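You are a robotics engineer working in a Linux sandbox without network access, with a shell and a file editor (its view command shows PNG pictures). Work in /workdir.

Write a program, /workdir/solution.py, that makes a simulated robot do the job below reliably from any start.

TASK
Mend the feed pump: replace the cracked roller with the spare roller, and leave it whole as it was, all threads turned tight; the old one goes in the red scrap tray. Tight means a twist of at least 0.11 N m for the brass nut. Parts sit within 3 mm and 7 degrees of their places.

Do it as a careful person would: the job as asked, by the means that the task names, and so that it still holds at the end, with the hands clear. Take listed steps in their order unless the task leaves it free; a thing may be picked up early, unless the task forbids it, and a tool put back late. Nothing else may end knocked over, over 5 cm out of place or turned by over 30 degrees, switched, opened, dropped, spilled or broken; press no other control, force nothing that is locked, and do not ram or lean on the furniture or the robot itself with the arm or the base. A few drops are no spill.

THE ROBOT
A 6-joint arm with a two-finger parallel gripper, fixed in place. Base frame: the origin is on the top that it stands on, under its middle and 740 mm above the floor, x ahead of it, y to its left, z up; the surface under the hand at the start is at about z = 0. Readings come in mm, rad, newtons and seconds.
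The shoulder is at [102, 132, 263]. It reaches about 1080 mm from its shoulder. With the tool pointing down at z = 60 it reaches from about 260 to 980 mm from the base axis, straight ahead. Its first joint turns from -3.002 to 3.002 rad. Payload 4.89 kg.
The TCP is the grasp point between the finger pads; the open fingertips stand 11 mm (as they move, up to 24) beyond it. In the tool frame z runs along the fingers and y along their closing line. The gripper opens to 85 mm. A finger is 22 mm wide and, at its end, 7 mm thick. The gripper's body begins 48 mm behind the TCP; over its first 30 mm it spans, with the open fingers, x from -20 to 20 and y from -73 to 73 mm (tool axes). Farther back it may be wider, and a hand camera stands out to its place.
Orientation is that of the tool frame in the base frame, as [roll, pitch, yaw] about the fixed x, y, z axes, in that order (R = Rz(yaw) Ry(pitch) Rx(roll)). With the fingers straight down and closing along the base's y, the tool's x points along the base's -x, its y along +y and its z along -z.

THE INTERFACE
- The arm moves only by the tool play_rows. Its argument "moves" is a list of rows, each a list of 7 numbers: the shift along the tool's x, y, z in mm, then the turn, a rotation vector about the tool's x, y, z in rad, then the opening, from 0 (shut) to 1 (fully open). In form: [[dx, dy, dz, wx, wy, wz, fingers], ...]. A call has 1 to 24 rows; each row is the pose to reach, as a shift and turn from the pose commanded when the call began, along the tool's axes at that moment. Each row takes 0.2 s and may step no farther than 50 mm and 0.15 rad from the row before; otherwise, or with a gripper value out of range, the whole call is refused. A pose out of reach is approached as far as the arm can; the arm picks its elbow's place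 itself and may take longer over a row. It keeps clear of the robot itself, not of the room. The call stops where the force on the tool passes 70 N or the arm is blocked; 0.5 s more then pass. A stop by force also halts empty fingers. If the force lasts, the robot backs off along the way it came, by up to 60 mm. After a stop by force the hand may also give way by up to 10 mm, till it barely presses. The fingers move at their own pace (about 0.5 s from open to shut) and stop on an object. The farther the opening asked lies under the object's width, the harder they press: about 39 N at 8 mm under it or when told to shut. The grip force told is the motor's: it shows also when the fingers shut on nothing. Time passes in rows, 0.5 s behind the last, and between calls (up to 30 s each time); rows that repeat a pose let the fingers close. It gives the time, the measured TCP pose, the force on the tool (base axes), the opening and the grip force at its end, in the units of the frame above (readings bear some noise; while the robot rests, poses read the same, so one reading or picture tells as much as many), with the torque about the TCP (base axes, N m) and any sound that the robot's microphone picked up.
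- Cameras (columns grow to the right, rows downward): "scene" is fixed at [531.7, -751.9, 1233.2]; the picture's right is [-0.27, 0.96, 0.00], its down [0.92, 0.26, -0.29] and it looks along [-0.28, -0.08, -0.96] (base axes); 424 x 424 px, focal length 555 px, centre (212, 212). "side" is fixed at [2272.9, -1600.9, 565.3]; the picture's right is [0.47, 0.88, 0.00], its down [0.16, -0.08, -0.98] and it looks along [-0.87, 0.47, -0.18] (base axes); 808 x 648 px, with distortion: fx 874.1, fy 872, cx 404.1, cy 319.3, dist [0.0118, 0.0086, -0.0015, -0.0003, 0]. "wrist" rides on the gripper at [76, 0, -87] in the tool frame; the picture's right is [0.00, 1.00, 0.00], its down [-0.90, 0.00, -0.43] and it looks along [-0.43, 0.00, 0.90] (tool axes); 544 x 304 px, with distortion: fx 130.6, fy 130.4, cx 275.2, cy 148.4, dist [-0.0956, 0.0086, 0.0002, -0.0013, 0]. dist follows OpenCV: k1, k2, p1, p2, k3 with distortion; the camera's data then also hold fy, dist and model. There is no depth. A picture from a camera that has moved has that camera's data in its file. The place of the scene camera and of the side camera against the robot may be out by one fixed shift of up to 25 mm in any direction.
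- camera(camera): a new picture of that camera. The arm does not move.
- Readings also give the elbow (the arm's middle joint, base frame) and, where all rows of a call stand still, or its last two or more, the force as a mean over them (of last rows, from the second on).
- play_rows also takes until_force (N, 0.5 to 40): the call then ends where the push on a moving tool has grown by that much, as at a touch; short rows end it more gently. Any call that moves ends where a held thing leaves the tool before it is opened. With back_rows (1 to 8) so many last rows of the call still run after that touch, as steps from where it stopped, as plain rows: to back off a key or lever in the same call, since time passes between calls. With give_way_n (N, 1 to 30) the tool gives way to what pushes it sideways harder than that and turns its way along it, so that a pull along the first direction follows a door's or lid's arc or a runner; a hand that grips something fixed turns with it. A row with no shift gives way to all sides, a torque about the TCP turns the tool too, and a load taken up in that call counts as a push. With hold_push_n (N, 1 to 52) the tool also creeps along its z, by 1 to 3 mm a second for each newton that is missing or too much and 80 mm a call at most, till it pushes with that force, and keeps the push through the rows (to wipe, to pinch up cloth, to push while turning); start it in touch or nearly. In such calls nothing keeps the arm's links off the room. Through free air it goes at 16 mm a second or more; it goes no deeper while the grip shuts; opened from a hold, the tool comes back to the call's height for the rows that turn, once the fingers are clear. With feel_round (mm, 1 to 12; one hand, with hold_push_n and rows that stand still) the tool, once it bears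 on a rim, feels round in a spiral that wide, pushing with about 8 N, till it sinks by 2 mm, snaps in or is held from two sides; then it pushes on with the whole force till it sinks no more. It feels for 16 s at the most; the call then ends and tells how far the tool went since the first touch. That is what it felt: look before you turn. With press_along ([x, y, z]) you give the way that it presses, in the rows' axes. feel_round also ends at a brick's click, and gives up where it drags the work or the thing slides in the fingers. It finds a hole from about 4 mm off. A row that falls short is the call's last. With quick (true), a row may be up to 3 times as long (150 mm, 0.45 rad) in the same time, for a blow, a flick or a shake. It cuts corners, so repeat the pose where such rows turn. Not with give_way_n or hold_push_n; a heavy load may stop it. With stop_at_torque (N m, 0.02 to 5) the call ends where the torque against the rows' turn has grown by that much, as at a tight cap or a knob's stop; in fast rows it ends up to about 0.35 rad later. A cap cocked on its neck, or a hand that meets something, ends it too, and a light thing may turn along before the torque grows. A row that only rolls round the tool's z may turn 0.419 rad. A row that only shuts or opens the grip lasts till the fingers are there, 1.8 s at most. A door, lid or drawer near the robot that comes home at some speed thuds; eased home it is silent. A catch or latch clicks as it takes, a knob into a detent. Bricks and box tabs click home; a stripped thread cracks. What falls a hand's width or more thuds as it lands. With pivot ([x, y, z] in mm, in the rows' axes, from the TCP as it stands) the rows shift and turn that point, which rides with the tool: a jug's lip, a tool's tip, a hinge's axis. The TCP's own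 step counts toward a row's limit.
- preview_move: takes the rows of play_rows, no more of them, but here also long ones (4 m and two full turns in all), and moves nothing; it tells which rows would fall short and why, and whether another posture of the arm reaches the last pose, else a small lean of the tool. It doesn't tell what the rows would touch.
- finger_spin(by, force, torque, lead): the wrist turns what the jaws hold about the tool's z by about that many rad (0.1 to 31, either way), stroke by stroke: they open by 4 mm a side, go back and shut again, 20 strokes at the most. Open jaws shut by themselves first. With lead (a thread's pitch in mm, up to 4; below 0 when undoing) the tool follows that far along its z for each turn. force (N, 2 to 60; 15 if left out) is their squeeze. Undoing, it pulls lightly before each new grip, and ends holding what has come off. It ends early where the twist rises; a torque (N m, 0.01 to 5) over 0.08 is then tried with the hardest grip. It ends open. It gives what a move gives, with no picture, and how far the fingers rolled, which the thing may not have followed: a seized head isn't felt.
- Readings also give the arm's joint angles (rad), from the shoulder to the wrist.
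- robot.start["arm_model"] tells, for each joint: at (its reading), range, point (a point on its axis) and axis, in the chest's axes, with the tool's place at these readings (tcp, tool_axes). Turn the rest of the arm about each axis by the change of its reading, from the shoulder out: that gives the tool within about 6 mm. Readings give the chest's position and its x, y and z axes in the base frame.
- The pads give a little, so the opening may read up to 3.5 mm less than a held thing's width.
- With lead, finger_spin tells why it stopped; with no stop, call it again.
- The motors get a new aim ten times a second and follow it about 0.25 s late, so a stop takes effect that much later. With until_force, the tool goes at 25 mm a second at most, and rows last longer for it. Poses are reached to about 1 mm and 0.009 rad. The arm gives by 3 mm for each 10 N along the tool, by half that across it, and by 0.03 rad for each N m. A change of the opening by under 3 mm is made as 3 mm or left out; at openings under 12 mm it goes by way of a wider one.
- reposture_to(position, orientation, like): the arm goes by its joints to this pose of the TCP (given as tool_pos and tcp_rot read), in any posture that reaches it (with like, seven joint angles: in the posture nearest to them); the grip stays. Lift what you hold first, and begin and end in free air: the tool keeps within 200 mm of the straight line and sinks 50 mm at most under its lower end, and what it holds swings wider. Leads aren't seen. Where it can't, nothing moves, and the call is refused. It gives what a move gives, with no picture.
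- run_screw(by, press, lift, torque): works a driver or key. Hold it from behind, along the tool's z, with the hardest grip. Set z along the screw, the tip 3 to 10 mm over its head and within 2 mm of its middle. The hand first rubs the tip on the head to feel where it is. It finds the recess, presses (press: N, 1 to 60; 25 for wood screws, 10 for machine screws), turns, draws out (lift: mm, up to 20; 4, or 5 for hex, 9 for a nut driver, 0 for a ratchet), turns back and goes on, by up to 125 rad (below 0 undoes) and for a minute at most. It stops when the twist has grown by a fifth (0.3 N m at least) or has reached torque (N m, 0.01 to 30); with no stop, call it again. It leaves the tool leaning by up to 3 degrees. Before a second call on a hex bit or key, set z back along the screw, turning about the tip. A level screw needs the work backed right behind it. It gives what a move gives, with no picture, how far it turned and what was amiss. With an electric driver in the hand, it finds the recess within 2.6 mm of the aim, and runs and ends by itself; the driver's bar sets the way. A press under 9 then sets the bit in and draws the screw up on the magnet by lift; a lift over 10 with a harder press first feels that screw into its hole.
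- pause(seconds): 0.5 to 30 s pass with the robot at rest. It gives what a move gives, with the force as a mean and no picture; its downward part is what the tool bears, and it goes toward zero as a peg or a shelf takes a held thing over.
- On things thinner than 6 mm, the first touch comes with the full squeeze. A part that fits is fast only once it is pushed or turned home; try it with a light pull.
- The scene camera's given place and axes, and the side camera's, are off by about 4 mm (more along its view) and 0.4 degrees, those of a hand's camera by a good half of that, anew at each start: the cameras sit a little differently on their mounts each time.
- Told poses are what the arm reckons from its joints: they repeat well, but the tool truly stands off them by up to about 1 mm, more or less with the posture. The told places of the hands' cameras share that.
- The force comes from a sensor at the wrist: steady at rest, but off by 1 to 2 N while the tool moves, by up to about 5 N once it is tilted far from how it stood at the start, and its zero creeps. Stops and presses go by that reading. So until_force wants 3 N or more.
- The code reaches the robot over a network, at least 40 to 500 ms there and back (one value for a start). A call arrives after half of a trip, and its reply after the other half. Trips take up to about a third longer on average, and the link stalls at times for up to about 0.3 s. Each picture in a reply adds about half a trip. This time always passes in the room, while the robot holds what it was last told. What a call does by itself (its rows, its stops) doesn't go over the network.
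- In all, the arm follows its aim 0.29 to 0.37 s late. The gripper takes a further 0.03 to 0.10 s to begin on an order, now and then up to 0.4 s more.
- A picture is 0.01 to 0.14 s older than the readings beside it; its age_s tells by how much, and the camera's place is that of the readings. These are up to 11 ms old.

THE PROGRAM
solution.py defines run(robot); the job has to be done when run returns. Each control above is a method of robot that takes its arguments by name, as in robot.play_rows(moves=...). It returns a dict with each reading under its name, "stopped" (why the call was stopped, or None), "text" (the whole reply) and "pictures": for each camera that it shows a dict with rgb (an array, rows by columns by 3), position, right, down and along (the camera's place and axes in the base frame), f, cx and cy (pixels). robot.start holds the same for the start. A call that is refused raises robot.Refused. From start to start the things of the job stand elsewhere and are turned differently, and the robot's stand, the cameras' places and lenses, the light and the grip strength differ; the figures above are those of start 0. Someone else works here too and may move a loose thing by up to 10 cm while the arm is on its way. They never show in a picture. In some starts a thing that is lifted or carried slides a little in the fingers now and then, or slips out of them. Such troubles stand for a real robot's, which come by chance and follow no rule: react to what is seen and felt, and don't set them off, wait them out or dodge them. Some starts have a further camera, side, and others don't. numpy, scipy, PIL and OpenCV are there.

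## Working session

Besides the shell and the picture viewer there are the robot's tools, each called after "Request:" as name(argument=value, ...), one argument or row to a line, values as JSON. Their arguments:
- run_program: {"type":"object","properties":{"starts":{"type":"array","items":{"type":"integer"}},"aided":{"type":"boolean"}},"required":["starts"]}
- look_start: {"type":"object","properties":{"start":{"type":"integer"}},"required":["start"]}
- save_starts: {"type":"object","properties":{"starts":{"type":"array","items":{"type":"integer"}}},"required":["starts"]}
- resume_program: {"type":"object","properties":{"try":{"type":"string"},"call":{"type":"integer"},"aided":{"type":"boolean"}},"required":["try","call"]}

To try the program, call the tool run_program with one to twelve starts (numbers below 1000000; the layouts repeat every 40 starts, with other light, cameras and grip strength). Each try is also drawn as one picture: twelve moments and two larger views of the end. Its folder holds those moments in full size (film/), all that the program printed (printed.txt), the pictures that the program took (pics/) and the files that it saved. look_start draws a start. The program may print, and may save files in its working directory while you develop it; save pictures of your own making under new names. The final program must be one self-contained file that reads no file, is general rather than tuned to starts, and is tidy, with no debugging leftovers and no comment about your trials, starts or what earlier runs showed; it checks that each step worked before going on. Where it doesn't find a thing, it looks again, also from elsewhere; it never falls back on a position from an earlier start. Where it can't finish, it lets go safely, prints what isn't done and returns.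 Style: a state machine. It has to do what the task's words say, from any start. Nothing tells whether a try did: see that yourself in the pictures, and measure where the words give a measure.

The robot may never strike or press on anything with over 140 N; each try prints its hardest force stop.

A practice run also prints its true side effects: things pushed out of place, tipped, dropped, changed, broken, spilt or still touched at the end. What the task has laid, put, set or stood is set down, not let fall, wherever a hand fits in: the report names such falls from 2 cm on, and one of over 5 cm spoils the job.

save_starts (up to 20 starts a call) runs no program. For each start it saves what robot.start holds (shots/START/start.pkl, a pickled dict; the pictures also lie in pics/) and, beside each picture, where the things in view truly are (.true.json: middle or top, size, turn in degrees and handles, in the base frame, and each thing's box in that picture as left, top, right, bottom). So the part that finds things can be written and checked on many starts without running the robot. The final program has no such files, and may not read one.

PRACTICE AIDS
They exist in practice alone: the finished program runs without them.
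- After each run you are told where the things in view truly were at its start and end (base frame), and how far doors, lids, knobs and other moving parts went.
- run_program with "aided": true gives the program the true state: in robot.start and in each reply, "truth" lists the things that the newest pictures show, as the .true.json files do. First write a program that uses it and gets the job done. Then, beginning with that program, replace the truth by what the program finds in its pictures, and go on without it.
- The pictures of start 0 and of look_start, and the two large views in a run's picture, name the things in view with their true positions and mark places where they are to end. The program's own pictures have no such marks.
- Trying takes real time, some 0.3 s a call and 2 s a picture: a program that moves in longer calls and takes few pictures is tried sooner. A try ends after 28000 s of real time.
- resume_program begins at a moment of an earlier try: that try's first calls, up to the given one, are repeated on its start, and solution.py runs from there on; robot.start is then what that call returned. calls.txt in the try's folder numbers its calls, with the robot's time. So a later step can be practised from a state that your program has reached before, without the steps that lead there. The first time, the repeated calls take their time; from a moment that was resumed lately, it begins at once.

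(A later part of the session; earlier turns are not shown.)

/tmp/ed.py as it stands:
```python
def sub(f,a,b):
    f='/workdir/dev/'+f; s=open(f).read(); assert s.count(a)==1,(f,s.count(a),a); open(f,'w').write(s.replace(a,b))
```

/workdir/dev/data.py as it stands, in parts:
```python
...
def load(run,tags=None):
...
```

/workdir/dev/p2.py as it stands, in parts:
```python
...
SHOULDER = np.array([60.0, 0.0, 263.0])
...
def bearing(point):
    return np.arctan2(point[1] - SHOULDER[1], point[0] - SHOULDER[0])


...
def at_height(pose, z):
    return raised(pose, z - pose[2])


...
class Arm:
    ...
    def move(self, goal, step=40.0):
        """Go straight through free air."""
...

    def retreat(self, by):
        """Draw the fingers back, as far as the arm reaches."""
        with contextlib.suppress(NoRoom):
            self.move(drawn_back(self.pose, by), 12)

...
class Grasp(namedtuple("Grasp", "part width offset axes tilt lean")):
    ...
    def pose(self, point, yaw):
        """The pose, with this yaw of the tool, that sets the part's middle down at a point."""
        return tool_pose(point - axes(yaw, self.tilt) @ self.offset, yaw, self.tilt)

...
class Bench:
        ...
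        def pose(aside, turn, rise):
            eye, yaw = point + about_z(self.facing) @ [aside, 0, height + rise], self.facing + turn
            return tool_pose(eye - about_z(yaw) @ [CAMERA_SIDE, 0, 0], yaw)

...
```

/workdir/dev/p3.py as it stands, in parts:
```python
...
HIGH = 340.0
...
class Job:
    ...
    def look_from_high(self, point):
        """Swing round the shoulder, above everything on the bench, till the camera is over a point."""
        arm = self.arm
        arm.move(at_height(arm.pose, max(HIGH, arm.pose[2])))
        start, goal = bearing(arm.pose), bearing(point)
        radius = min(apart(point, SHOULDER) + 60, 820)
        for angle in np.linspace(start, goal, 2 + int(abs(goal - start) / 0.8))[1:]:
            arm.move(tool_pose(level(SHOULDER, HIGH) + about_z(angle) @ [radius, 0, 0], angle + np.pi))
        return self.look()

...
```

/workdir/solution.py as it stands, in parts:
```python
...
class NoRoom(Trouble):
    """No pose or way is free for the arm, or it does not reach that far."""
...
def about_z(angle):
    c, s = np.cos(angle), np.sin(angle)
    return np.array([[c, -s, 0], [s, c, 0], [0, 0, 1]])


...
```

```bash
cd /workdir; ls; ls -d */030* 2>/dev/null; d=$(find . -maxdepth 3 -type d -name '*2019*' | head); echo $d; for x in $d; do cat $x/printed.txt 2>/dev/null | head -20; head -20 $x/calls.txt 2>/dev/null; done; cat dev/hooks.py; cat dev/logged.py; grep -n "class Trouble" -A8 dev/p1.py
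```

```text
__pycache__
dev
pics
runs
shots
solution.py
start0
runs/030_start2002
runs/030_start2004
runs/030_start2010
runs/030_start2012
runs/030_start2014
runs/030_start2019
runs/030_start2025
runs/030_start2027
runs/030_start2035
runs/030_start2039
runs/030_start2070
runs/030_start2073
./shots/2019 ./runs/030_start2019 ./runs/034_start2019
Could not find the pump, the tray and the spare roller: the arm fell short of its goal
Could not find the pump, the tray and the spare roller: the arm fell short of its goal
Could not find the pump, the tray and the spare roller: the arm fell short of its goal
Could not find the pump, the tray and the spare roller: the arm fell short of its goal
Could not find the pump, the tray and the spare roller: the arm fell short of its goal
Could not let go safely: the arm fell short of its goal
Not done: find the pump, the tray and the spare roller; measure the wrist camera's mount; take the cover off; unscrew the brass nut; lift the retainer off; put the cracked roller in the scrap tray; fit the spare roller; put the retainer back; screw the brass nut on tight; press the cover home; take the hand clear
1 1.3 s play_rows
2 1.3 s camera
3 2.4 s play_rows
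4 3.3 s play_rows
5 4.3 s play_rows
6 4.4 s camera
7 5.4 s play_rows
8 6.3 s play_rows
9 7.3 s play_rows
10 7.4 s camera
11 8.4 s play_rows
12 9.3 s play_rows
13 10.3 s play_rows
14 10.4 s camera
15 11.4 s play_rows
16 12.3 s play_rows
17 13.3 s play_rows
18 13.4 s camera
19 14.4 s play_rows
20 15.2 s play_rows
[-2.07000000e+02 -7.48000000e+02  2.50200000e+02  3.14218849e+00
  2.00000254e-03] time_s: 1.3
tool_pos: [-207.0, -748.0, 250.2]
tcp_rot: [-3.14, -0.002, -3.141]
force: [0.2, 0.1, 0.0]
mean force: [0.02, 0.0, -0.01]
wrist_torque: [-0.02, 0.02, 0.0]
width: 42.0
grip_force: 0.0
joint angles: [-2.082, 0.775, 0.0, 0.986, 1.763, 1.573, -2.084]
elbow: [-79.8, -262.9, 566.0]
joints allow a turn about the tool's z of: [5.061, -0.873]
chest position: [-0.0, 0.1, 263.1]
chest axes: [[1.0, 0.0, 0.0], [0.0, 1.0, 0.0], [0.0, 0.0, 1.0]]
would fall short: row 1, 2, 3 (row 1: the arm would meet the robot's body; short by 24.0 mm and 0.0 rad; no clear posture reaches the last pose from here; it does with the tool turned by [0.0, 0.262, 0.0] rad about the base axes)
time_s: 2.2
tool_pos: [-207.1, -748.1, 256.2]
tcp_rot: [-3.14, -0.002, -3.141]
force: [0.4, -0.2, 0.2]
wrist_torque: [0.03, 0.05, -0.01]
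1 1.3 s play_rows
2 1.3 s preview_move
3 2.2 s play_rows
4 3.1 s play_rows

_match = match
_R = [None]; _OFFSET = [0]
def match(view, part, guess, reach, swing=0.0, ways=LEVEL):
    seen = _match(view, part, guess, reach, swing, ways)
    robot = _R[0]
    import sys
    who = sys._getframe(1).f_code.co_name
    if who == 'fit': who = sys._getframe(4).f_code.co_name + f'{guess.lean:.1f}'
    name = {'cover': 'pump cover', 'retainer': 'roller retainer'}.get(part.name, part.name)
    err = ''
    T = robot.truth
    if T:
        if 'axis' not in robot.__dict__: robot.axis = (np.array(T['pump cover']['centre'], float), np.radians(T['pump cover']['yaw']))
        yaw0 = robot.axis[1]
        if name == 'rotor': c, y = level(robot.axis[0], 77), yaw0
        elif name in T and 'centre' in T[name]:
            c, y = np.array(T[name]['centre'], float), np.radians(T[name]['yaw'])
            if name == 'roller retainer': c = c + about_z(y) @ [0, 5.75, 0] * (T[name].get('tilt', 0) < 9)
            if name == 'pump cover': c = c + 35.5 * seen.place.axes[:, 2]
        else: c = None
        if c is not None:
            err = f"err {np.round((seen.place.point - c) @ about_z(yaw0), 1).tolist()}"
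            if T.get(name, {}).get('tilt', 0) > 3: err += f" T{T[name]['tilt']}"
            elif part.symmetry: err += f" yaw {np.degrees(wrap(seen.place.yaw - y, part.symmetry)):.1f}"
    robot.note('M', who, part.name.replace(' ', '_'), f"e{seen.edge:.2f} c{seen.colour:.2f} d{np.round(seen.place.point - guess.point, 1).tolist()}", err)
    return seen

_solve = solve_mount
def solve_mount(s, h):
    r = _solve(s, h); _R[0].note('MOUNT', r[0][:3], np.degrees(r[0][3:]), float(r[1])); return r

def _wrap_state(name):
    fn = getattr(Job, name)
    def call(self, *a, **k):
        self.robot.note('STATE' if name.upper() in State.__members__ else '>', name, *[getattr(x, 'name', '') for x in a[:1]]); self.robot.tag = name
        try: return fn(self, *a, **k)
        except Trouble as t:
            if name.upper() in State.__members__: self.robot.note('TROUBLE', str(t))
            raise
    setattr(Job, name, call)
for _n in [s.name.lower() for s in State if s is not State.DONE] + ['search', 'take', 'insert', 'set_down', 'pick_up']: _wrap_state(_n)

def run(robot):
    _R[0] = robot = Logged(robot)
    Job(robot).run()

_recover = Job.recover
def _saving_recover(self):
    b = self.bench
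    if b:
        import sys
        f = sys._getframe(1)
        P = lambda p: [np.asarray(p.point).tolist(), float(p.yaw), float(p[2])]
        _json.dump(dict(time=self.robot.last['time_s'], step=f.f_locals.get('step', 0) + _OFFSET[0] * (f.f_code.co_name == 'run' and 'job' not in f.f_locals), mount=self.mount.tolist(), tint=self.mat_tint.tolist(), pin=int(self.pin),
                        doubt=self.in_doubt and self.in_doubt.name, frame=P(b.frame), pump=P(b.pump), tray=None if b.tray is None else b.tray.tolist(), foot=float(b.card_foot),
                        fitted=[p.name for p in b.fitted], loose={p.name: P(q) for p, q in b.loose.items()}, opening=self.arm.opening), open(f'state_{self.robot.n}.json', 'w'))
    _recover(self)
Job.recover = _saving_recover

import json as _json
class Logged:
    """practice only: traces all calls"""
    def __init__(s, robot):
        s._r = robot; s.start = robot.start; s.Refused = robot.Refused; s.n = 0; s.tag = ''; s.last = robot.start
        s.truth = {x['name']: x for x in robot.start.get('truth', [])}
        s.f = open('trace.txt', 'w'); s.g = open('shots.jsonl', 'w')
    def note(s, *a):
        s.f.write('   # ' + ' '.join(str(np.round(x, 2).tolist()) if isinstance(x, (np.ndarray, float, np.floating)) else str(x) for x in a) + '\n'); s.f.flush()
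    def __getattr__(s, name):
        fn = getattr(s._r, name)
        def call(**kw):
            r = fn(**kw); s.n += 1
            now = {x['name']: x for x in r.get('truth', [])}
            s.truth.update(now)
            if 'tool_pos' in r: s.last = r
            if name == 'camera':
                s.g.write(_json.dumps(dict(n=s.n, tag=s.tag, cam=kw['camera'], truth=list(now.values()), tool_pos=list(s.last['tool_pos']), tcp_rot=list(s.last['tcp_rot']), width=s.last['width']), default=lambda o: np.asarray(o).tolist()) + '\n'); s.g.flush()
                s.f.write(f'{s.n} PIC {s.tag}\n')
            elif 'tool_pos' in r:
                o = {k: v for k, v in kw.items() if k != 'moves'}
                near = ''
                R = Rotation.from_euler('xyz', r['tcp_rot']).as_matrix()
                for k in ('pump cover', 'brass nut', 'roller retainer', 'cracked roller', 'spare roller'):
                    if k in now and 'centre' in now[k]:
                        q = R.T @ (np.array(now[k]['centre']) - r['tool_pos'])
                        if np.hypot(q[0], q[1]) < 12 and abs(q[2]) < (62 if k == 'pump cover' else 30): near += f" {k.split()[0 if 'roller' in k[5:] else 1][:3]}{np.round(q,1).tolist()}y{now[k]['yaw']:.0f}t{now[k].get('tilt')}"
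                snd = r.get('sound') or r.get('sounds') or ''
                s.f.write(f"{s.n} {name[:4]}{len(kw.get('moves', []))} {o or ''} t{r['time_s']:.0f} p{list(r['tool_pos'])} F{list(r.get('mean force', r['force']))} Tz{r['wrist_torque'][2]} w{r['width']} J{r['joint angles'][-1]} T{np.arccos(min(1,-R[2,2])):.2f}{near} {snd} {(r['stopped'] or '')[:90]}\n")
                extra = set(r) - {'stopped','text','time_s','tool_pos','tcp_rot','force','wrist_torque','width','grip_force','joint angles','elbow','mean force','pictures','truth','chest position','chest axes',"joints allow a turn about the tool's z of"} - {k for k in r if k.startswith('stopped in')}
                if extra: s.f.write('      ' + str({k: r[k] for k in extra}) + '\n')
            s.f.flush()
            return r
        return call
21:class Trouble(Exception):
22-    """A step did not work out."""
23-
24-
25-class NoRoom(Trouble):
26-    """No pose or way is free for the arm, or it does not reach that far."""
27-
28-
29-def wrap(angle, period=2 * np.pi):
```

```bash
cd /workdir; cat > /tmp/e1.py <<'EOF'
exec(open('/tmp/ed.py').read())
sub('p2.py', '''    def retreat(self, by):''', '''    def rise(self, z):
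        """Go up to a height; where the robot's own stand is in the way, swing towards the front."""
        for _ in range(8):
            with contextlib.suppress(NoRoom):
                return self.move(at_height(self.pose, max(z, self.pose[2])))
            turn = -0.06 * np.sign(bearing(self.pose))
            self.move(np.append(SHOULDER + about_z(turn) @ (self.pose[:3] - SHOULDER), self.pose[3:] + [turn, 0]))
        raise NoRoom("the arm cannot rise")

    def retreat(self, by):''')
sub('p3.py', '''        arm.move(at_height(arm.pose, max(HIGH, arm.pose[2])))
''', '''        arm.rise(HIGH)
''')
EOF
python3 /tmp/e1.py; sh dev/build.sh final; awk 'length>120' solution.py; python3 dev/sim.py '[0,33]' 0 '[0]' v 2>&1 | tail -8
python3 - <<'EOF'
import pickle,glob,json
for s in [2019,3014,3024,27,205,3007,3011,217,3017,3028]:
    try:
        d=pickle.load(open(f'/workdir/shots/{s}/start.pkl','rb'))
    except Exception as e: print(s,e); continue
    T={}
    for f in glob.glob(f'/workdir/shots/{s}/pics/*.true.json'):
        j=json.load(open(f)); j=j if isinstance(j,list) else j.get('things',j)
        for x in j: T[x['name']]=x
    print(s,d['tool_pos'],d['joint angles'][0],T.get('pump cover',{}).get('centre'))
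EOF
```

```text
1415 /tmp/final.py
0/0 ok  3s cov,-300,-40 bra,-80,-120 ret,40,-120 cra,260,-19 ARM 8 HAND 13  
33/0 ok  9s cov,-300,-40 bra,-140,-40 ret,-100,-120 cra,260,-19 Gspa,0.0,0.5 spa,-180,-100 ARM 17 HAND 10  
2019 [-207.0, -748.0, 250.2] -2.082 [115.0, -760.0, 98.0]
3014 [-207.6, -747.6, 250.2] -2.084 [165.0, -760.0, 98.0]
3024 [-204.7, -748.6, 250.5] -2.08 [165.0, -760.0, 98.0]
27 [-197.9, -750.5, 250.4] -2.072 [165.0, -760.0, 98.0]
205 [-180.9, -754.5, 275.4] -2.049 [165.0, -760.0, 98.0]
3007 [-140.4, -763.3, 363.1] -1.998 [165.0, -760.0, 98.0]
3011 [-17.9, -521.6, 299.7] -1.976 [165.0, -760.0, 98.0]
217 [-34.9, -559.4, 302.6] -1.976 [115.0, -760.0, 98.0]
3017 [-1.1, -489.6, 364.7] -1.97 [115.0, -760.0, 98.0]
3028 [-19.3, -559.8, 378.0] -1.951 [371.0, -633.0, 98.0]
```

Request:
run_program(
  starts=[2019,27,205,217],
  aided=true,
)

```text
start 2019: the program ran to its end; ended at 485 s after 275 calls; force stops 0; side effects: none; picture: runs/035_start2019/film.png
truly, at the start (base frame, mm): spare roller middle [248.0, -780.0, 10.0], turned -24.0 degrees; pump roller middle [135.0, -749.0, 77.0], turned 0.0 degrees; pump roller middle [95.0, -749.0, 77.0], turned 0.0 degrees; roller retainer middle [115.0, -766.0, 95.0], turned 0.0 degrees; brass nut middle [115.0, -760.0, 110.0], turned 0.0 degrees; pump cover middle [115.0, -760.0, 98.0], turned 0.0 degrees; cracked roller middle [115.0, -783.0, 77.0], turned 0.0 degrees; red scrap tray inside top [385.0, -765.0, 4.0], turned 0.0 degrees; pump leaflet middle [-180.0, -626.0, 133.0], turned 0.0 degrees; temperature probe middle [-167.0, -414.0, 61.0], turned 180.0 degrees; feed pump middle [115.0, -766.0, 57.0], turned 0.0 degrees; oxygen probe middle [-119.0, -414.0, 61.0],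 turned 180.0 degrees; acidity probe middle [-71.0, -414.0, 61.0], turned 180.0 degrees; exhaust condenser middle [-143.0, -366.0, 54.0], turned -180.0 degrees; stirrer shaft middle [-95.0, -366.0, 72.0], turned -180.0 degrees; probe holder middle [-95.0, -390.0, 18.0], turned -180.0 degrees
truly, at the end (base frame, mm): spare roller middle [115.0, -783.0, 77.0], turned -23.0 degrees; pump roller middle [135.0, -749.0, 77.0], turned 0.0 degrees; pump roller middle [95.0, -749.0, 77.0], turned 0.0 degrees; roller retainer middle [115.0, -766.0, 95.0], turned 0.0 degrees; brass nut middle [115.0, -760.0, 110.0], turned 81.0 degrees; pump cover middle [115.0, -760.0, 98.0], turned 0.0 degrees; cracked roller middle [374.0, -777.0, 14.0], turned 0.0 degrees; red scrap tray inside top [385.0, -765.0, 4.0], turned 0.0 degrees; feed pump middle [115.0, -766.0, 57.0], turned 0.0 degrees; fermenter leaflet middle [280.0, -564.0, 133.0], turned 180.0 degrees; scrap tray middle [385.0, -765.0, 11.0], turned 0.0 degrees; pump leaflet middle [-180.0, -626.0, 133.0], turned 0.0 degrees
The pump is mended.

start 27: the program ran to its end; ended at 767 s after 380 calls; force stops 0; side effects: none; picture: runs/035_start27/film.png
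truly, at the start (base frame, mm): spare roller middle [57.0, -782.0, 10.0], turned -14.0 degrees; pump roller middle [185.0, -749.0, 77.0], turned 0.0 degrees; pump roller middle [145.0, -749.0, 77.0], turned 0.0 degrees; roller retainer middle [165.0, -766.0, 95.0], turned 0.0 degrees; brass nut middle [165.0, -760.0, 110.0], turned 0.0 degrees; pump cover middle [165.0, -760.0, 98.0], turned 0.0 degrees; cracked roller middle [165.0, -783.0, 77.0], turned 0.0 degrees; red scrap tray inside top [435.0, -765.0, 4.0], turned 0.0 degrees; pump leaflet middle [-131.0, -592.0, 133.0], turned -1.0 degrees; temperature probe middle [-117.0, -414.0, 61.0], turned 180.0 degrees; oxygen probe middle [-69.0, -414.0, 61.0], turned 180.0 degrees; acidity probe middle [-21.0, -414.0, 61.0], turned 180.0 degrees; feed pump middle [165.0, -766.0, 57.0], turned 0.0 degrees; air sparger middle [26.0, -415.0, 71.0], turned 180.0 degrees; exhaust condenser middle [-93.0, -366.0, 54.0], turned -180.0 degrees
truly, at the end (base frame, mm): spare roller middle [166.0, -783.0, 77.0], turned 46.0 degrees; pump roller middle [185.0, -748.0, 77.0], turned -1.0 degrees; pump roller middle [146.0, -748.0, 77.0], turned 0.0 degrees; roller retainer middle [166.0, -766.0, 95.0], turned 0.0 degrees; brass nut middle [166.0, -760.0, 110.0], turned 76.0 degrees; pump cover middle [166.0, -760.0, 98.0], turned -1.0 degrees; cracked roller middle [424.0, -780.0, 13.0], turned -1.0 degrees; red scrap tray inside top [435.0, -765.0, 4.0], turned 0.0 degrees; feed pump middle [166.0, -766.0, 57.0], turned 0.0 degrees; fermenter leaflet middle [330.0, -564.0, 133.0], turned 180.0 degrees; scrap tray middle [435.0, -765.0, 11.0], turned 0.0 degrees; pump leaflet middle [-131.0, -592.0, 133.0], turned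 -1.0 degrees
Could not put the cracked roller in the scrap tray: the arm stopped on its way (stopped in row 8: the held thing left the tool; the commanded pose is now the measured one)
Could not fit the spare roller: the spare roller does not go into its seat
Could not screw the brass nut on tight: the arm stopped on its way (stopped in row 1: the held thing left the tool; the commanded pose is now the measured one)
The pump is mended.

start 205: the program ran to its end; ended at 511 s after 269 calls; force stops 0; side effects: none; picture: runs/035_start205/film.png
truly, at the start (base frame, mm): spare roller middle [100.0, -885.0, 10.0], turned 31.0 degrees; pump roller middle [185.0, -749.0, 77.0], turned 0.0 degrees; pump roller middle [145.0, -749.0, 77.0], turned 0.0 degrees; roller retainer middle [165.0, -766.0, 95.0], turned 0.0 degrees; brass nut middle [165.0, -760.0, 110.0], turned 0.0 degrees; pump cover middle [165.0, -760.0, 98.0], turned 0.0 degrees; cracked roller middle [165.0, -783.0, 77.0], turned 0.0 degrees; red scrap tray inside top [435.0, -765.0, 4.0], turned 0.0 degrees; pump leaflet middle [-114.0, -560.0, 133.0], turned -2.0 degrees; feed pump middle [165.0, -766.0, 57.0], turned 0.0 degrees
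truly, at the end (base frame, mm): spare roller middle [165.0, -783.0, 77.0], turned 31.0 degrees; pump roller middle [185.0, -749.0, 77.0], turned 0.0 degrees; pump roller middle [145.0, -749.0, 77.0], turned 0.0 degrees; roller retainer middle [165.0, -766.0, 95.0], turned 0.0 degrees; brass nut middle [165.0, -760.0, 110.0], turned 80.0 degrees; pump cover middle [165.0, -760.0, 98.0], turned -2.0 degrees; cracked roller middle [425.0, -780.0, 14.0], turned -1.0 degrees; red scrap tray inside top [435.0, -765.0, 4.0], turned 0.0 degrees; feed pump middle [165.0, -766.0, 57.0], turned 0.0 degrees; fermenter leaflet middle [330.0, -564.0, 133.0], turned 180.0 degrees; scrap tray middle [435.0, -765.0, 11.0], turned 0.0 degrees; pump leaflet middle [-114.0, -560.0, 133.0], turned -2.0 degrees
The pump is mended.

start 217: the program ran to its end; ended at 505 s after 281 calls; force stops 0; side effects: none; picture: runs/035_start217/film.png
truly, at the start (base frame, mm): spare roller middle [223.0, -761.0, 10.0], turned -35.0 degrees; pump roller middle [135.0, -749.0, 77.0], turned 0.0 degrees; pump roller middle [95.0, -749.0, 77.0], turned 0.0 degrees; roller retainer middle [115.0, -766.0, 95.0], turned 0.0 degrees; brass nut middle [115.0, -760.0, 110.0], turned 0.0 degrees; pump cover middle [115.0, -760.0, 98.0], turned 0.0 degrees; cracked roller middle [115.0, -783.0, 77.0], turned 0.0 degrees; red scrap tray inside top [385.0, -765.0, 4.0], turned 0.0 degrees; air sparger middle [-24.0, -415.0, 71.0], turned 180.0 degrees; pump leaflet middle [-168.0, -576.0, 133.0], turned 1.0 degrees; acidity probe middle [-71.0, -414.0, 61.0], turned 180.0 degrees; oxygen probe middle [-119.0, -414.0, 61.0], turned 180.0 degrees; harvest tube middle [-47.0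, -366.0, 63.0], turned -180.0 degrees; temperature probe middle [-167.0, -414.0, 61.0], turned 180.0 degrees; stirrer shaft middle [-95.0, -366.0, 72.0], turned -180.0 degrees; exhaust condenser middle [-143.0, -366.0, 54.0], turned -180.0 degrees
truly, at the end (base frame, mm): spare roller middle [116.0, -783.0, 77.0], turned -79.0 degrees; pump roller middle [135.0, -749.0, 77.0], turned 0.0 degrees; pump roller middle [95.0, -749.0, 77.0], turned 0.0 degrees; roller retainer middle [116.0, -766.0, 95.0], turned 0.0 degrees; brass nut middle [115.0, -760.0, 110.0], turned 83.0 degrees; pump cover middle [115.0, -760.0, 98.0], turned 0.0 degrees; cracked roller middle [375.0, -779.0, 14.0], turned -1.0 degrees; red scrap tray inside top [385.0, -765.0, 4.0], turned 0.0 degrees; feed pump middle [115.0, -766.0, 57.0], turned 0.0 degrees; fermenter leaflet middle [280.0, -564.0, 133.0], turned 180.0 degrees; scrap tray middle [385.0, -765.0, 11.0], turned 0.0 degrees; pump leaflet middle [-168.0, -576.0, 133.0], turned 1.0 degrees
The pump is mended.
```

```bash
cd /workdir; cmp solution.py /tmp/final.py && echo same; md5sum solution.py; grep -n "def rise" -A9 solution.py; mkdir -p dev/bak4; cp dev/p?.py solution.py dev/bak4/; ls runs | tail -6; ls runs | sed 's/.*start//' | sort -n | uniq | tr '\n' ' '
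```

```text
same
b45f413f6cc93d3f1f5086b0947efc5a  solution.py
553:    def rise(self, z):
554-        """Go up to a height; where the robot's own stand is in the way, swing towards the front."""
555-        for _ in range(8):
556-            with contextlib.suppress(NoRoom):
557-                return self.move(at_height(self.pose, max(z, self.pose[2])))
558-            turn = -0.06 * np.sign(bearing(self.pose))
559-            self.move(np.append(SHOULDER + about_z(turn) @ (self.pose[:3] - SHOULDER), self.pose[3:] + [turn, 0]))
560-        raise NoRoom("the arm cannot rise")
561-
562-    def retreat(self, by):
030_start2073
034_start2019
035_start2019
035_start205
035_start217
035_start27
0 1 2 3 4 5 6 7 8 9 10 11 12 13 14 15 16 17 18 19 20 21 22 23 24 26 27 28 30 33 35 38 40 42 44 46 49 50 52 56 65 67 69 71 100 101 102 103 104 105 106 107 108 109 205 217 1001 1003 1005 1025 1027 1029 1031 1032 1034 1036 1037 1039 2000 2001 2002 2004 2005 2008 2009 2010 2012 2014 2015 2017 2019 2020 2025 2027 2028 2030 2033 2035 2038 2039 2070 2073 
```

Request:
run_program(
  starts=[3014,3024,3011,3017,4003,4006,4007,4013,4016,4018,4021,4022],
)

```text
start 3014: the program ran to its end; ended at 516 s after 279 calls; force stops 0; side effects: none; picture: runs/036_start3014/film.png
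truly, at the start (base frame, mm): spare roller middle [345.0, -754.0, 10.0], turned -70.0 degrees; pump roller middle [185.0, -749.0, 77.0], turned 0.0 degrees; pump roller middle [145.0, -749.0, 77.0], turned 0.0 degrees; roller retainer middle [165.0, -766.0, 95.0], turned 0.0 degrees; brass nut middle [165.0, -760.0, 110.0], turned 0.0 degrees; pump cover middle [165.0, -760.0, 98.0], turned 0.0 degrees; cracked roller middle [165.0, -783.0, 77.0], turned 0.0 degrees; red scrap tray inside top [435.0, -765.0, 4.0], turned 0.0 degrees; pump leaflet middle [-131.0, -588.0, 133.0], turned -1.0 degrees; temperature probe middle [-117.0, -414.0, 61.0], turned 180.0 degrees; oxygen probe middle [-69.0, -414.0, 61.0], turned 180.0 degrees; acidity probe middle [-21.0, -414.0, 61.0], turned 180.0 degrees; feed pump middle [165.0, -766.0, 57.0], turned 0.0 degrees; air sparger middle [26.0, -415.0, 71.0], turned 180.0 degrees
truly, at the end (base frame, mm): spare roller middle [165.0, -783.0, 77.0], turned -70.0 degrees; pump roller middle [185.0, -749.0, 77.0], turned 0.0 degrees; pump roller middle [145.0, -748.0, 77.0], turned 0.0 degrees; roller retainer middle [165.0, -766.0, 95.0], turned 0.0 degrees; brass nut middle [165.0, -760.0, 110.0], turned 85.0 degrees; pump cover middle [165.0, -760.0, 98.0], turned -2.0 degrees; cracked roller middle [425.0, -782.0, 14.0], turned 1.0 degrees; red scrap tray inside top [435.0, -765.0, 4.0], turned 0.0 degrees; feed pump middle [165.0, -766.0, 57.0], turned 0.0 degrees; fermenter leaflet middle [330.0, -564.0, 133.0], turned 180.0 degrees; scrap tray middle [435.0, -765.0, 11.0], turned 0.0 degrees; pump leaflet middle [-131.0, -588.0, 133.0], turned -1.0 degrees
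The pump is mended.

start 3024: the program ran to its end; ended at 565 s after 270 calls; force stops 0; side effects: none; picture: runs/036_start3024/film.png
truly, at the start (base frame, mm): spare roller middle [140.0, -883.0, 10.0], turned 149.0 degrees; pump roller middle [185.0, -749.0, 77.0], turned 0.0 degrees; pump roller middle [145.0, -749.0, 77.0], turned 0.0 degrees; roller retainer middle [165.0, -766.0, 95.0], turned 0.0 degrees; brass nut middle [165.0, -760.0, 110.0], turned 0.0 degrees; pump cover middle [165.0, -760.0, 98.0], turned 0.0 degrees; cracked roller middle [165.0, -783.0, 77.0], turned 0.0 degrees; red scrap tray inside top [435.0, -765.0, 4.0], turned 0.0 degrees; pump leaflet middle [-135.0, -576.0, 133.0], turned 4.0 degrees; oxygen probe middle [-69.0, -414.0, 61.0], turned 180.0 degrees; acidity probe middle [-21.0, -414.0, 61.0], turned 180.0 degrees; feed pump middle [165.0, -766.0, 57.0], turned 0.0 degrees; air sparger middle [26.0, -415.0, 71.0], turned 180.0 degrees; exhaust condenser middle [-93.0, -366.0, 54.0], turned -180.0 degrees
truly, at the end (base frame, mm): spare roller middle [165.0, -783.0, 77.0], turned 150.0 degrees; pump roller middle [185.0, -749.0, 77.0], turned 0.0 degrees; pump roller middle [145.0, -749.0, 77.0], turned 0.0 degrees; roller retainer middle [165.0, -766.0, 95.0], turned 0.0 degrees; brass nut middle [165.0, -760.0, 110.0], turned 79.0 degrees; pump cover middle [165.0, -760.0, 98.0], turned 0.0 degrees; cracked roller middle [423.0, -779.0, 14.0], turned -2.0 degrees; red scrap tray inside top [435.0, -765.0, 4.0], turned 0.0 degrees; feed pump middle [165.0, -766.0, 57.0], turned 0.0 degrees; fermenter leaflet middle [330.0, -564.0, 133.0], turned 180.0 degrees; scrap tray middle [435.0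, -765.0, 11.0], turned 0.0 degrees; pump leaflet middle [-135.0, -576.0, 133.0], turned 4.0 degrees
The pump is mended.

start 3011: the program ran to its end; ended at 494 s after 274 calls; force stops 0; side effects: none; picture: runs/036_start3011/film.png
truly, at the start (base frame, mm): spare roller middle [100.0, -896.0, 10.0], turned 149.0 degrees; pump roller middle [185.0, -749.0, 77.0], turned 0.0 degrees; pump roller middle [145.0, -749.0, 77.0], turned 0.0 degrees; roller retainer middle [165.0, -766.0, 95.0], turned 0.0 degrees; brass nut middle [165.0, -760.0, 110.0], turned 0.0 degrees; pump cover middle [165.0, -760.0, 98.0], turned 0.0 degrees; cracked roller middle [165.0, -783.0, 77.0], turned 0.0 degrees; red scrap tray inside top [435.0, -765.0, 4.0], turned 0.0 degrees; air sparger middle [26.0, -415.0, 71.0], turned 180.0 degrees; acidity probe middle [-21.0, -414.0, 61.0], turned 180.0 degrees; oxygen probe middle [-69.0, -414.0, 61.0], turned 180.0 degrees; pump leaflet middle [-137.0, -593.0, 133.0], turned 3.0 degrees; harvest tube middle [3.0, -366.0, 63.0], turned -180.0 degrees; temperature probe middle [-117.0, -414.0, 61.0], turned 180.0 degrees; stirrer shaft middle [-45.0, -366.0, 72.0], turned -180.0 degrees; exhaust condenser middle [-93.0, -366.0, 54.0], turned -180.0 degrees
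truly, at the end (base frame, mm): spare roller middle [166.0, -783.0, 77.0], turned 149.0 degrees; pump roller middle [185.0, -749.0, 77.0], turned 0.0 degrees; pump roller middle [146.0, -749.0, 77.0], turned 0.0 degrees; roller retainer middle [166.0, -766.0, 95.0], turned 0.0 degrees; brass nut middle [165.0, -760.0, 110.0], turned 87.0 degrees; pump cover middle [165.0, -760.0, 98.0], turned 1.0 degrees; cracked roller middle [424.0, -778.0, 14.0], turned 0.0 degrees; red scrap tray inside top [435.0, -765.0, 4.0], turned 0.0 degrees; feed pump middle [165.0, -766.0, 57.0], turned 0.0 degrees; fermenter leaflet middle [330.0, -564.0, 133.0], turned 180.0 degrees; scrap tray middle [435.0, -765.0, 11.0], turned 0.0 degrees; pump leaflet middle [-137.0, -593.0, 133.0], turned 3.0 degrees
The pump is mended.

start 3017: the program ran to its end; ended at 510 s after 283 calls; force stops 0; side effects: none; picture: runs/036_start3017/film.png
truly, at the start (base frame, mm): spare roller middle [223.0, -761.0, 10.0], turned -35.0 degrees; pump roller middle [135.0, -749.0, 77.0], turned 0.0 degrees; pump roller middle [95.0, -749.0, 77.0], turned 0.0 degrees; roller retainer middle [115.0, -766.0, 95.0], turned 0.0 degrees; brass nut middle [115.0, -760.0, 110.0], turned 0.0 degrees; pump cover middle [115.0, -760.0, 98.0], turned 0.0 degrees; cracked roller middle [115.0, -783.0, 77.0], turned 0.0 degrees; red scrap tray inside top [385.0, -765.0, 4.0], turned 0.0 degrees; air sparger middle [-24.0, -415.0, 71.0], turned 180.0 degrees; harvest tube middle [-47.0, -366.0, 63.0], turned -180.0 degrees; acidity probe middle [-71.0, -414.0, 61.0], turned 180.0 degrees; oxygen probe middle [-119.0, -414.0, 61.0], turned 180.0 degrees; stirrer shaft middle [-95.0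, -366.0, 72.0], turned -180.0 degrees; pump leaflet middle [-168.0, -576.0, 133.0], turned 1.0 degrees; temperature probe middle [-167.0, -414.0, 61.0], turned 180.0 degrees; exhaust condenser middle [-143.0, -366.0, 54.0], turned -180.0 degrees
truly, at the end (base frame, mm): spare roller middle [115.0, -783.0, 77.0], turned -79.0 degrees; pump roller middle [135.0, -749.0, 77.0], turned 0.0 degrees; pump roller middle [95.0, -749.0, 77.0], turned 0.0 degrees; roller retainer middle [115.0, -766.0, 95.0], turned 1.0 degrees; brass nut middle [115.0, -760.0, 110.0], turned 78.0 degrees; pump cover middle [115.0, -760.0, 98.0], turned 0.0 degrees; cracked roller middle [374.0, -778.0, 14.0], turned -1.0 degrees; red scrap tray inside top [385.0, -765.0, 4.0], turned 0.0 degrees; feed pump middle [115.0, -766.0, 57.0], turned 0.0 degrees; fermenter leaflet middle [280.0, -564.0, 133.0], turned 180.0 degrees; scrap tray middle [385.0, -765.0, 11.0], turned 0.0 degrees; pump leaflet middle [-168.0, -576.0, 133.0], turned 1.0 degrees
The pump is mended.

start 4003: the program ran to its end; ended at 548 s after 280 calls; force stops 0; side effects: none; picture: runs/036_start4003/film.png
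truly, at the start (base frame, mm): spare roller middle [805.0, -43.0, 10.0], turned 43.0 degrees; pump roller middle [748.0, 185.0, 77.0], turned 90.0 degrees; pump roller middle [748.0, 145.0, 77.0], turned 90.0 degrees; roller retainer middle [766.0, 165.0, 95.0], turned 90.0 degrees; brass nut middle [760.0, 165.0, 110.0], turned 90.0 degrees; pump cover middle [760.0, 165.0, 98.0], turned 90.0 degrees; cracked roller middle [783.0, 165.0, 77.0], turned 90.0 degrees; red scrap tray inside top [765.0, 435.0, 4.0], turned 90.0 degrees; air sparger middle [415.0, 26.0, 71.0], turned -90.0 degrees; acidity probe middle [414.0, -21.0, 61.0], turned -90.0 degrees; harvest tube middle [366.0, 3.0, 63.0], turned -90.0 degrees; pump leaflet middle [559.0, -126.0, 133.0], turned 87.0 degrees; oxygen probe middle [414.0, -69.0, 61.0], turned -90.0 degrees; stirrer shaft middle [366.0, -45.0, 72.0], turned -90.0 degrees; fermenter leaflet middle [564.0, 330.0, 133.0], turned -90.0 degrees; temperature probe middle [414.0, -117.0, 61.0], turned -90.0 degrees
truly, at the end (base frame, mm): spare roller middle [783.0, 166.0, 77.0], turned 14.0 degrees; pump roller middle [749.0, 185.0, 77.0], turned 90.0 degrees; pump roller middle [748.0, 146.0, 77.0], turned 90.0 degrees; roller retainer middle [766.0, 166.0, 95.0], turned 90.0 degrees; brass nut middle [760.0, 165.0, 110.0], turned 176.0 degrees; pump cover middle [760.0, 165.0, 98.0], turned 90.0 degrees; cracked roller middle [778.0, 425.0, 14.0], turned 89.0 degrees; red scrap tray inside top [765.0, 435.0, 4.0], turned 90.0 degrees; feed pump middle [766.0, 165.0, 57.0], turned 90.0 degrees; fermenter leaflet middle [564.0, 330.0, 133.0], turned -90.0 degrees; scrap tray middle [765.0, 435.0, 11.0], turned 90.0 degrees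; pump leaflet middle [559.0, -126.0, 133.0], turned 87.0 degrees
The pump is mended.

start 4006: the program ran to its end; ended at 545 s after 277 calls; force stops 0; side effects: none; picture: runs/036_start4006/film.png
truly, at the start (base frame, mm): spare roller middle [527.0, -644.0, 10.0], turned -78.0 degrees; pump roller middle [625.0, -434.0, 77.0], turned 45.0 degrees; pump roller middle [597.0, -462.0, 77.0], turned 45.0 degrees; roller retainer middle [623.0, -460.0, 95.0], turned 45.0 degrees; brass nut middle [619.0, -456.0, 110.0], turned 45.0 degrees; pump cover middle [619.0, -456.0, 98.0], turned 45.0 degrees; cracked roller middle [635.0, -472.0, 77.0], turned 45.0 degrees; red scrap tray inside top [813.0, -269.0, 4.0], turned 45.0 degrees; air sparger middle [277.0, -311.0, 71.0], turned -135.0 degrees; fermenter leaflet middle [597.0, -201.0, 133.0], turned -135.0 degrees; acidity probe middle [243.0, -343.0, 61.0], turned -135.0 degrees; harvest tube middle [226.0, -292.0, 63.0], turned -135.0 degrees; feed pump middle [623.0, -460.0, 57.0], turned 45.0 degrees; pump leaflet middle [280.0, -525.0, 133.0], turned 41.0 degrees; oxygen probe middle [209.0, -377.0, 61.0], turned -135.0 degrees; stirrer shaft middle [192.0, -326.0, 72.0], turned -135.0 degrees
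truly, at the end (base frame, mm): spare roller middle [635.0, -472.0, 77.0], turned -78.0 degrees; pump roller middle [625.0, -434.0, 77.0], turned 45.0 degrees; pump roller middle [597.0, -462.0, 77.0], turned 45.0 degrees; roller retainer middle [623.0, -460.0, 95.0], turned 45.0 degrees; brass nut middle [619.0, -456.0, 110.0], turned -142.0 degrees; pump cover middle [619.0, -456.0, 98.0], turned 49.0 degrees; cracked roller middle [815.0, -284.0, 14.0], turned 45.0 degrees; red scrap tray inside top [813.0, -269.0, 4.0], turned 45.0 degrees; feed pump middle [623.0, -460.0, 57.0], turned 45.0 degrees; fermenter leaflet middle [597.0, -201.0, 133.0], turned -135.0 degrees; scrap tray middle [813.0, -269.0, 11.0], turned 45.0 degrees; pump leaflet middle [280.0, -525.0, 133.0], turned 41.0 degrees
Could not lift the retainer off: the arm stopped on its way (stopped in row 1: the held thing left the tool; the commanded pose is now the measured one)
The pump is mended.

start 4007: the program ran to its end; ended at 508 s after 278 calls; force stops 0; side effects: none; picture: runs/036_start4007/film.png
truly, at the start (base frame, mm): spare roller middle [47.0, -860.0, 10.0], turned -165.0 degrees; pump roller middle [185.0, -749.0, 77.0], turned 0.0 degrees; pump roller middle [145.0, -749.0, 77.0], turned 0.0 degrees; roller retainer middle [165.0, -766.0, 95.0], turned 0.0 degrees; brass nut middle [165.0, -760.0, 110.0], turned 0.0 degrees; pump cover middle [165.0, -760.0, 98.0], turned 0.0 degrees; cracked roller middle [165.0, -783.0, 77.0], turned 0.0 degrees; red scrap tray inside top [435.0, -765.0, 4.0], turned 0.0 degrees; air sparger middle [26.0, -415.0, 71.0], turned 180.0 degrees; pump leaflet middle [-117.0, -572.0, 133.0], turned -4.0 degrees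; acidity probe middle [-21.0, -414.0, 61.0], turned 180.0 degrees; oxygen probe middle [-69.0, -414.0, 61.0], turned 180.0 degrees; harvest tube middle [3.0, -366.0, 63.0], turned -180.0 degrees; temperature probe middle [-117.0, -414.0, 61.0], turned 180.0 degrees; stirrer shaft middle [-45.0, -366.0, 72.0], turned -180.0 degrees; exhaust condenser middle [-93.0, -366.0, 54.0], turned -180.0 degrees
truly, at the end (base frame, mm): spare roller middle [166.0, -783.0, 77.0], turned -165.0 degrees; pump roller middle [185.0, -749.0, 77.0], turned 0.0 degrees; pump roller middle [146.0, -749.0, 77.0], turned 0.0 degrees; roller retainer middle [166.0, -766.0, 95.0], turned 0.0 degrees; brass nut middle [165.0, -760.0, 110.0], turned 90.0 degrees; pump cover middle [165.0, -760.0, 98.0], turned 0.0 degrees; cracked roller middle [424.0, -780.0, 14.0], turned -1.0 degrees; red scrap tray inside top [435.0, -765.0, 4.0], turned 0.0 degrees; feed pump middle [165.0, -766.0, 57.0], turned 0.0 degrees; fermenter leaflet middle [330.0, -564.0, 133.0], turned 180.0 degrees; scrap tray middle [435.0, -765.0, 11.0], turned 0.0 degrees; pump leaflet middle [-117.0, -572.0, 133.0], turned -4.0 degrees
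The pump is mended.

start 4013: the program ran to its end; ended at 364 s after 218 calls; force stops 0; side effects: fp cover on the floor; picture: runs/036_start4013/film.png
truly, at the start (base frame, mm): spare roller middle [95.0, -887.0, 10.0], turned -31.0 degrees; pump roller middle [185.0, -749.0, 77.0], turned 0.0 degrees; pump roller middle [145.0, -749.0, 77.0], turned 0.0 degrees; roller retainer middle [165.0, -766.0, 95.0], turned 0.0 degrees; brass nut middle [165.0, -760.0, 110.0], turned 0.0 degrees; pump cover middle [165.0, -760.0, 98.0], turned 0.0 degrees; cracked roller middle [165.0, -783.0, 77.0], turned 0.0 degrees; red scrap tray inside top [435.0, -765.0, 4.0], turned 0.0 degrees; air sparger middle [26.0, -415.0, 71.0], turned 180.0 degrees; harvest tube middle [3.0, -366.0, 63.0], turned -180.0 degrees; acidity probe middle [-21.0, -414.0, 61.0], turned 180.0 degrees; fermenter leaflet middle [330.0, -564.0, 133.0], turned 180.0 degrees; oxygen probe middle [-69.0, -414.0, 61.0], turned 180.0 degrees; stirrer shaft middle [-45.0, -366.0, 72.0], turned -180.0 degrees; pump leaflet middle [-134.0, -595.0, 133.0], turned -4.0 degrees; temperature probe middle [-117.0, -414.0, 61.0], turned 180.0 degrees
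truly, at the end (base frame, mm): spare roller middle [95.0, -887.0, 10.0], turned -31.0 degrees; pump roller middle [185.0, -748.0, 77.0], turned 0.0 degrees; pump roller middle [145.0, -748.0, 77.0], turned 0.0 degrees; roller retainer middle [165.0, -766.0, 95.0], turned 0.0 degrees; brass nut middle [165.0, -760.0, 110.0], turned 0.0 degrees; pump cover middle [124.0, -768.0, -697.0], turned -140.0 degrees; cracked roller middle [165.0, -783.0, 77.0], turned 0.0 degrees; red scrap tray inside top [435.0, -765.0, 4.0], turned 0.0 degrees; pump leaflet middle [-134.0, -593.0, 133.0], turned -4.0 degrees; feed pump middle [165.0, -766.0, 57.0], turned 0.0 degrees
Could not take the cover off: the arm stopped on its way (stopped in row 4: the held thing left the tool; the commanded pose is now the measured one)
Could not free the hand and look round again: the cover is not to be seen
Could not free the hand and look round again: the cover is not to be seen
Could not free the hand and look round again: the cover is not to be seen
Could not free the hand and look round again: the cover is not to be seen
Not done: take the cover off; unscrew the brass nut; lift the retainer off; put the cracked roller in the scrap tray; fit the spare roller; put the retainer back; screw the brass nut on tight; press the cover home; take the hand clear

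start 4016: the program ran to its end; ended at 780 s after 474 calls; force stops 0; side effects: none; picture: runs/036_start4016/film.png
truly, at the start (base frame, mm): spare roller middle [828.0, -1.0, 10.0], turned -59.0 degrees; pump roller middle [749.0, 185.0, 77.0], turned 90.0 degrees; roller retainer middle [766.0, 165.0, 95.0], turned 90.0 degrees; brass nut middle [760.0, 165.0, 110.0], turned 90.0 degrees; pump cover middle [760.0, 165.0, 98.0], turned 90.0 degrees; cracked roller middle [783.0, 165.0, 77.0], turned 90.0 degrees; red scrap tray inside top [765.0, 435.0, 4.0], turned 90.0 degrees; head plate middle [345.0, 465.0, 16.0], turned -90.0 degrees; thumb nut middle [200.0, 397.0, 8.0], turned -90.0 degrees; fermenter leaflet middle [564.0, 330.0, 133.0], turned -90.0 degrees; impeller middle [172.0, 215.0, 9.0], turned -90.0 degrees; fermenter vessel middle [300.0, 155.0, 68.0], turned -90.0 degrees; spacer sleeve middle [165.0, 150.0, 10.0], turned -90.0 degrees
truly, at the end (base frame, mm): spare roller middle [783.0, 165.0, 77.0], turned -59.0 degrees; pump roller middle [749.0, 185.0, 77.0], turned 91.0 degrees; pump roller middle [749.0, 146.0, 77.0], turned 90.0 degrees; roller retainer middle [766.0, 165.0, 95.0], turned 90.0 degrees; brass nut middle [760.0, 165.0, 110.0], turned 173.0 degrees; pump cover middle [844.0, -215.0, 43.0], turned 90.0 degrees; cracked roller middle [779.0, 425.0, 14.0], turned 90.0 degrees; red scrap tray inside top [765.0, 435.0, 4.0], turned 90.0 degrees; feed pump middle [766.0, 165.0, 57.0], turned 90.0 degrees; scrap tray middle [765.0, 435.0, 11.0], turned 90.0 degrees; fermenter leaflet middle [564.0, 330.0, 133.0], turned -90.0 degrees
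Could not press the cover home: the fingers did not close on the cover
Could not free the hand and look round again: the cover is not to be seen
Could not free the hand and look round again: the cover is not to be seen
Could not free the hand and look round again: the cover is not to be seen
Could not free the hand and look round again: the cover is not to be seen
Not done: press the cover home; take the hand clear

start 4018: the program ran to its end; ended at 572 s after 280 calls; force stops 0; side effects: none; picture: runs/036_start4018/film.png
truly, at the start (base frame, mm): spare roller middle [72.0, -873.0, 10.0], turned -15.0 degrees; pump roller middle [185.0, -749.0, 77.0], turned 0.0 degrees; pump roller middle [145.0, -749.0, 77.0], turned 0.0 degrees; roller retainer middle [165.0, -766.0, 95.0], turned 0.0 degrees; brass nut middle [165.0, -760.0, 110.0], turned 0.0 degrees; pump cover middle [165.0, -760.0, 98.0], turned 0.0 degrees; cracked roller middle [165.0, -783.0, 77.0], turned 0.0 degrees; red scrap tray inside top [435.0, -765.0, 4.0], turned 0.0 degrees; fermenter leaflet middle [330.0, -564.0, 133.0], turned 180.0 degrees; fermenter vessel middle [155.0, -300.0, 68.0], turned -180.0 degrees; head plate middle [465.0, -345.0, 16.0], turned 180.0 degrees; air sparger middle [26.0, -415.0, 71.0], turned 180.0 degrees; thumb nut middle [397.0, -200.0, 8.0], turned 180.0 degrees; impeller middle [215.0, -172.0, 9.0], turned 180.0 degrees; harvest tube middle [3.0, -366.0, 63.0], turned -180.0 degrees; spacer sleeve middle [150.0, -165.0, 10.0], turned 180.0 degrees
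truly, at the end (base frame, mm): spare roller middle [165.0, -783.0, 77.0], turned -15.0 degrees; pump roller middle [185.0, -749.0, 77.0], turned 0.0 degrees; pump roller middle [145.0, -749.0, 77.0], turned 0.0 degrees; roller retainer middle [165.0, -766.0, 95.0], turned 0.0 degrees; brass nut middle [165.0, -760.0, 110.0], turned 86.0 degrees; pump cover middle [165.0, -760.0, 98.0], turned 1.0 degrees; cracked roller middle [424.0, -782.0, 14.0], turned -1.0 degrees; red scrap tray inside top [435.0, -765.0, 4.0], turned 0.0 degrees; feed pump middle [165.0, -766.0, 57.0], turned 0.0 degrees; fermenter leaflet middle [330.0, -564.0, 133.0], turned 180.0 degrees; scrap tray middle [435.0, -765.0, 11.0], turned 0.0 degrees; pump leaflet middle [-114.0, -560.0, 133.0], turned -3.0 degrees
The pump is mended.

start 4021: the program ran to its end; ended at 575 s after 325 calls; force stops 0; side effects: none; picture: runs/036_start4021/film.png
truly, at the start (base frame, mm): spare roller middle [122.0, -872.0, 10.0], turned -130.0 degrees; pump roller middle [235.0, -749.0, 77.0], turned 0.0 degrees; pump roller middle [195.0, -749.0, 77.0], turned 0.0 degrees; roller retainer middle [215.0, -766.0, 95.0], turned 0.0 degrees; brass nut middle [215.0, -760.0, 110.0], turned 0.0 degrees; pump cover middle [215.0, -760.0, 98.0], turned 0.0 degrees; cracked roller middle [215.0, -783.0, 77.0], turned 0.0 degrees; red scrap tray inside top [485.0, -765.0, 4.0], turned 0.0 degrees; air sparger middle [76.0, -415.0, 71.0], turned 180.0 degrees; acidity probe middle [29.0, -414.0, 61.0], turned 180.0 degrees; harvest tube middle [53.0, -366.0, 63.0], turned -180.0 degrees; oxygen probe middle [-19.0, -414.0, 61.0], turned 180.0 degrees; pump leaflet middle [-79.0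, -579.0, 133.0], turned -1.0 degrees; stirrer shaft middle [5.0, -366.0, 72.0], turned -180.0 degrees; temperature probe middle [-67.0, -414.0, 61.0], turned 180.0 degrees; exhaust condenser middle [-43.0, -366.0, 54.0], turned -180.0 degrees
truly, at the end (base frame, mm): spare roller middle [216.0, -783.0, 77.0], turned -130.0 degrees; pump roller middle [235.0, -749.0, 77.0], turned -1.0 degrees; pump roller middle [196.0, -749.0, 77.0], turned 0.0 degrees; roller retainer middle [215.0, -766.0, 95.0], turned -1.0 degrees; brass nut middle [215.0, -760.0, 110.0], turned 81.0 degrees; pump cover middle [215.0, -760.0, 98.0], turned 0.0 degrees; cracked roller middle [474.0, -781.0, 14.0], turned -1.0 degrees; red scrap tray inside top [485.0, -765.0, 4.0], turned 0.0 degrees; feed pump middle [215.0, -766.0, 57.0], turned 0.0 degrees; fermenter leaflet middle [380.0, -564.0, 133.0], turned 180.0 degrees; scrap tray middle [485.0, -765.0, 11.0], turned 0.0 degrees; pump leaflet middle [-79.0, -579.0, 133.0], turned -1.0 degrees
Could not put the retainer back: the retainer does not go into its seat
The pump is mended.

start 4022: the program ran to its end; ended at 525 s after 285 calls; force stops 0; side effects: none; picture: runs/036_start4022/film.png
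truly, at the start (base frame, mm): spare roller middle [338.0, -760.0, 10.0], turned 176.0 degrees; pump roller middle [185.0, -749.0, 77.0], turned 0.0 degrees; pump roller middle [145.0, -749.0, 77.0], turned 0.0 degrees; roller retainer middle [165.0, -766.0, 95.0], turned 0.0 degrees; brass nut middle [165.0, -760.0, 110.0], turned 0.0 degrees; pump cover middle [165.0, -760.0, 98.0], turned 0.0 degrees; cracked roller middle [165.0, -783.0, 77.0], turned 0.0 degrees; red scrap tray inside top [435.0, -765.0, 4.0], turned 0.0 degrees; pump leaflet middle [-130.0, -604.0, 133.0], turned 2.0 degrees; feed pump middle [165.0, -766.0, 57.0], turned 0.0 degrees; acidity probe middle [-21.0, -414.0, 61.0], turned 180.0 degrees; air sparger middle [26.0, -415.0, 71.0], turned 180.0 degrees; stirrer shaft middle [-45.0, -366.0, 72.0], turned -180.0 degrees
truly, at the end (base frame, mm): spare roller middle [165.0, -783.0, 77.0], turned 176.0 degrees; pump roller middle [184.0, -748.0, 77.0], turned -1.0 degrees; pump roller middle [145.0, -748.0, 77.0], turned 0.0 degrees; roller retainer middle [164.0, -765.0, 95.0], turned 0.0 degrees; brass nut middle [165.0, -760.0, 110.0], turned 80.0 degrees; pump cover middle [165.0, -760.0, 98.0], turned 1.0 degrees; cracked roller middle [425.0, -782.0, 14.0], turned -1.0 degrees; red scrap tray inside top [435.0, -765.0, 4.0], turned 0.0 degrees; feed pump middle [165.0, -766.0, 57.0], turned 0.0 degrees; fermenter leaflet middle [330.0, -564.0, 133.0], turned 180.0 degrees; scrap tray middle [435.0, -765.0, 11.0], turned 0.0 degrees; pump leaflet middle [-130.0, -604.0, 133.0], turned 2.0 degrees
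The pump is mended.
```

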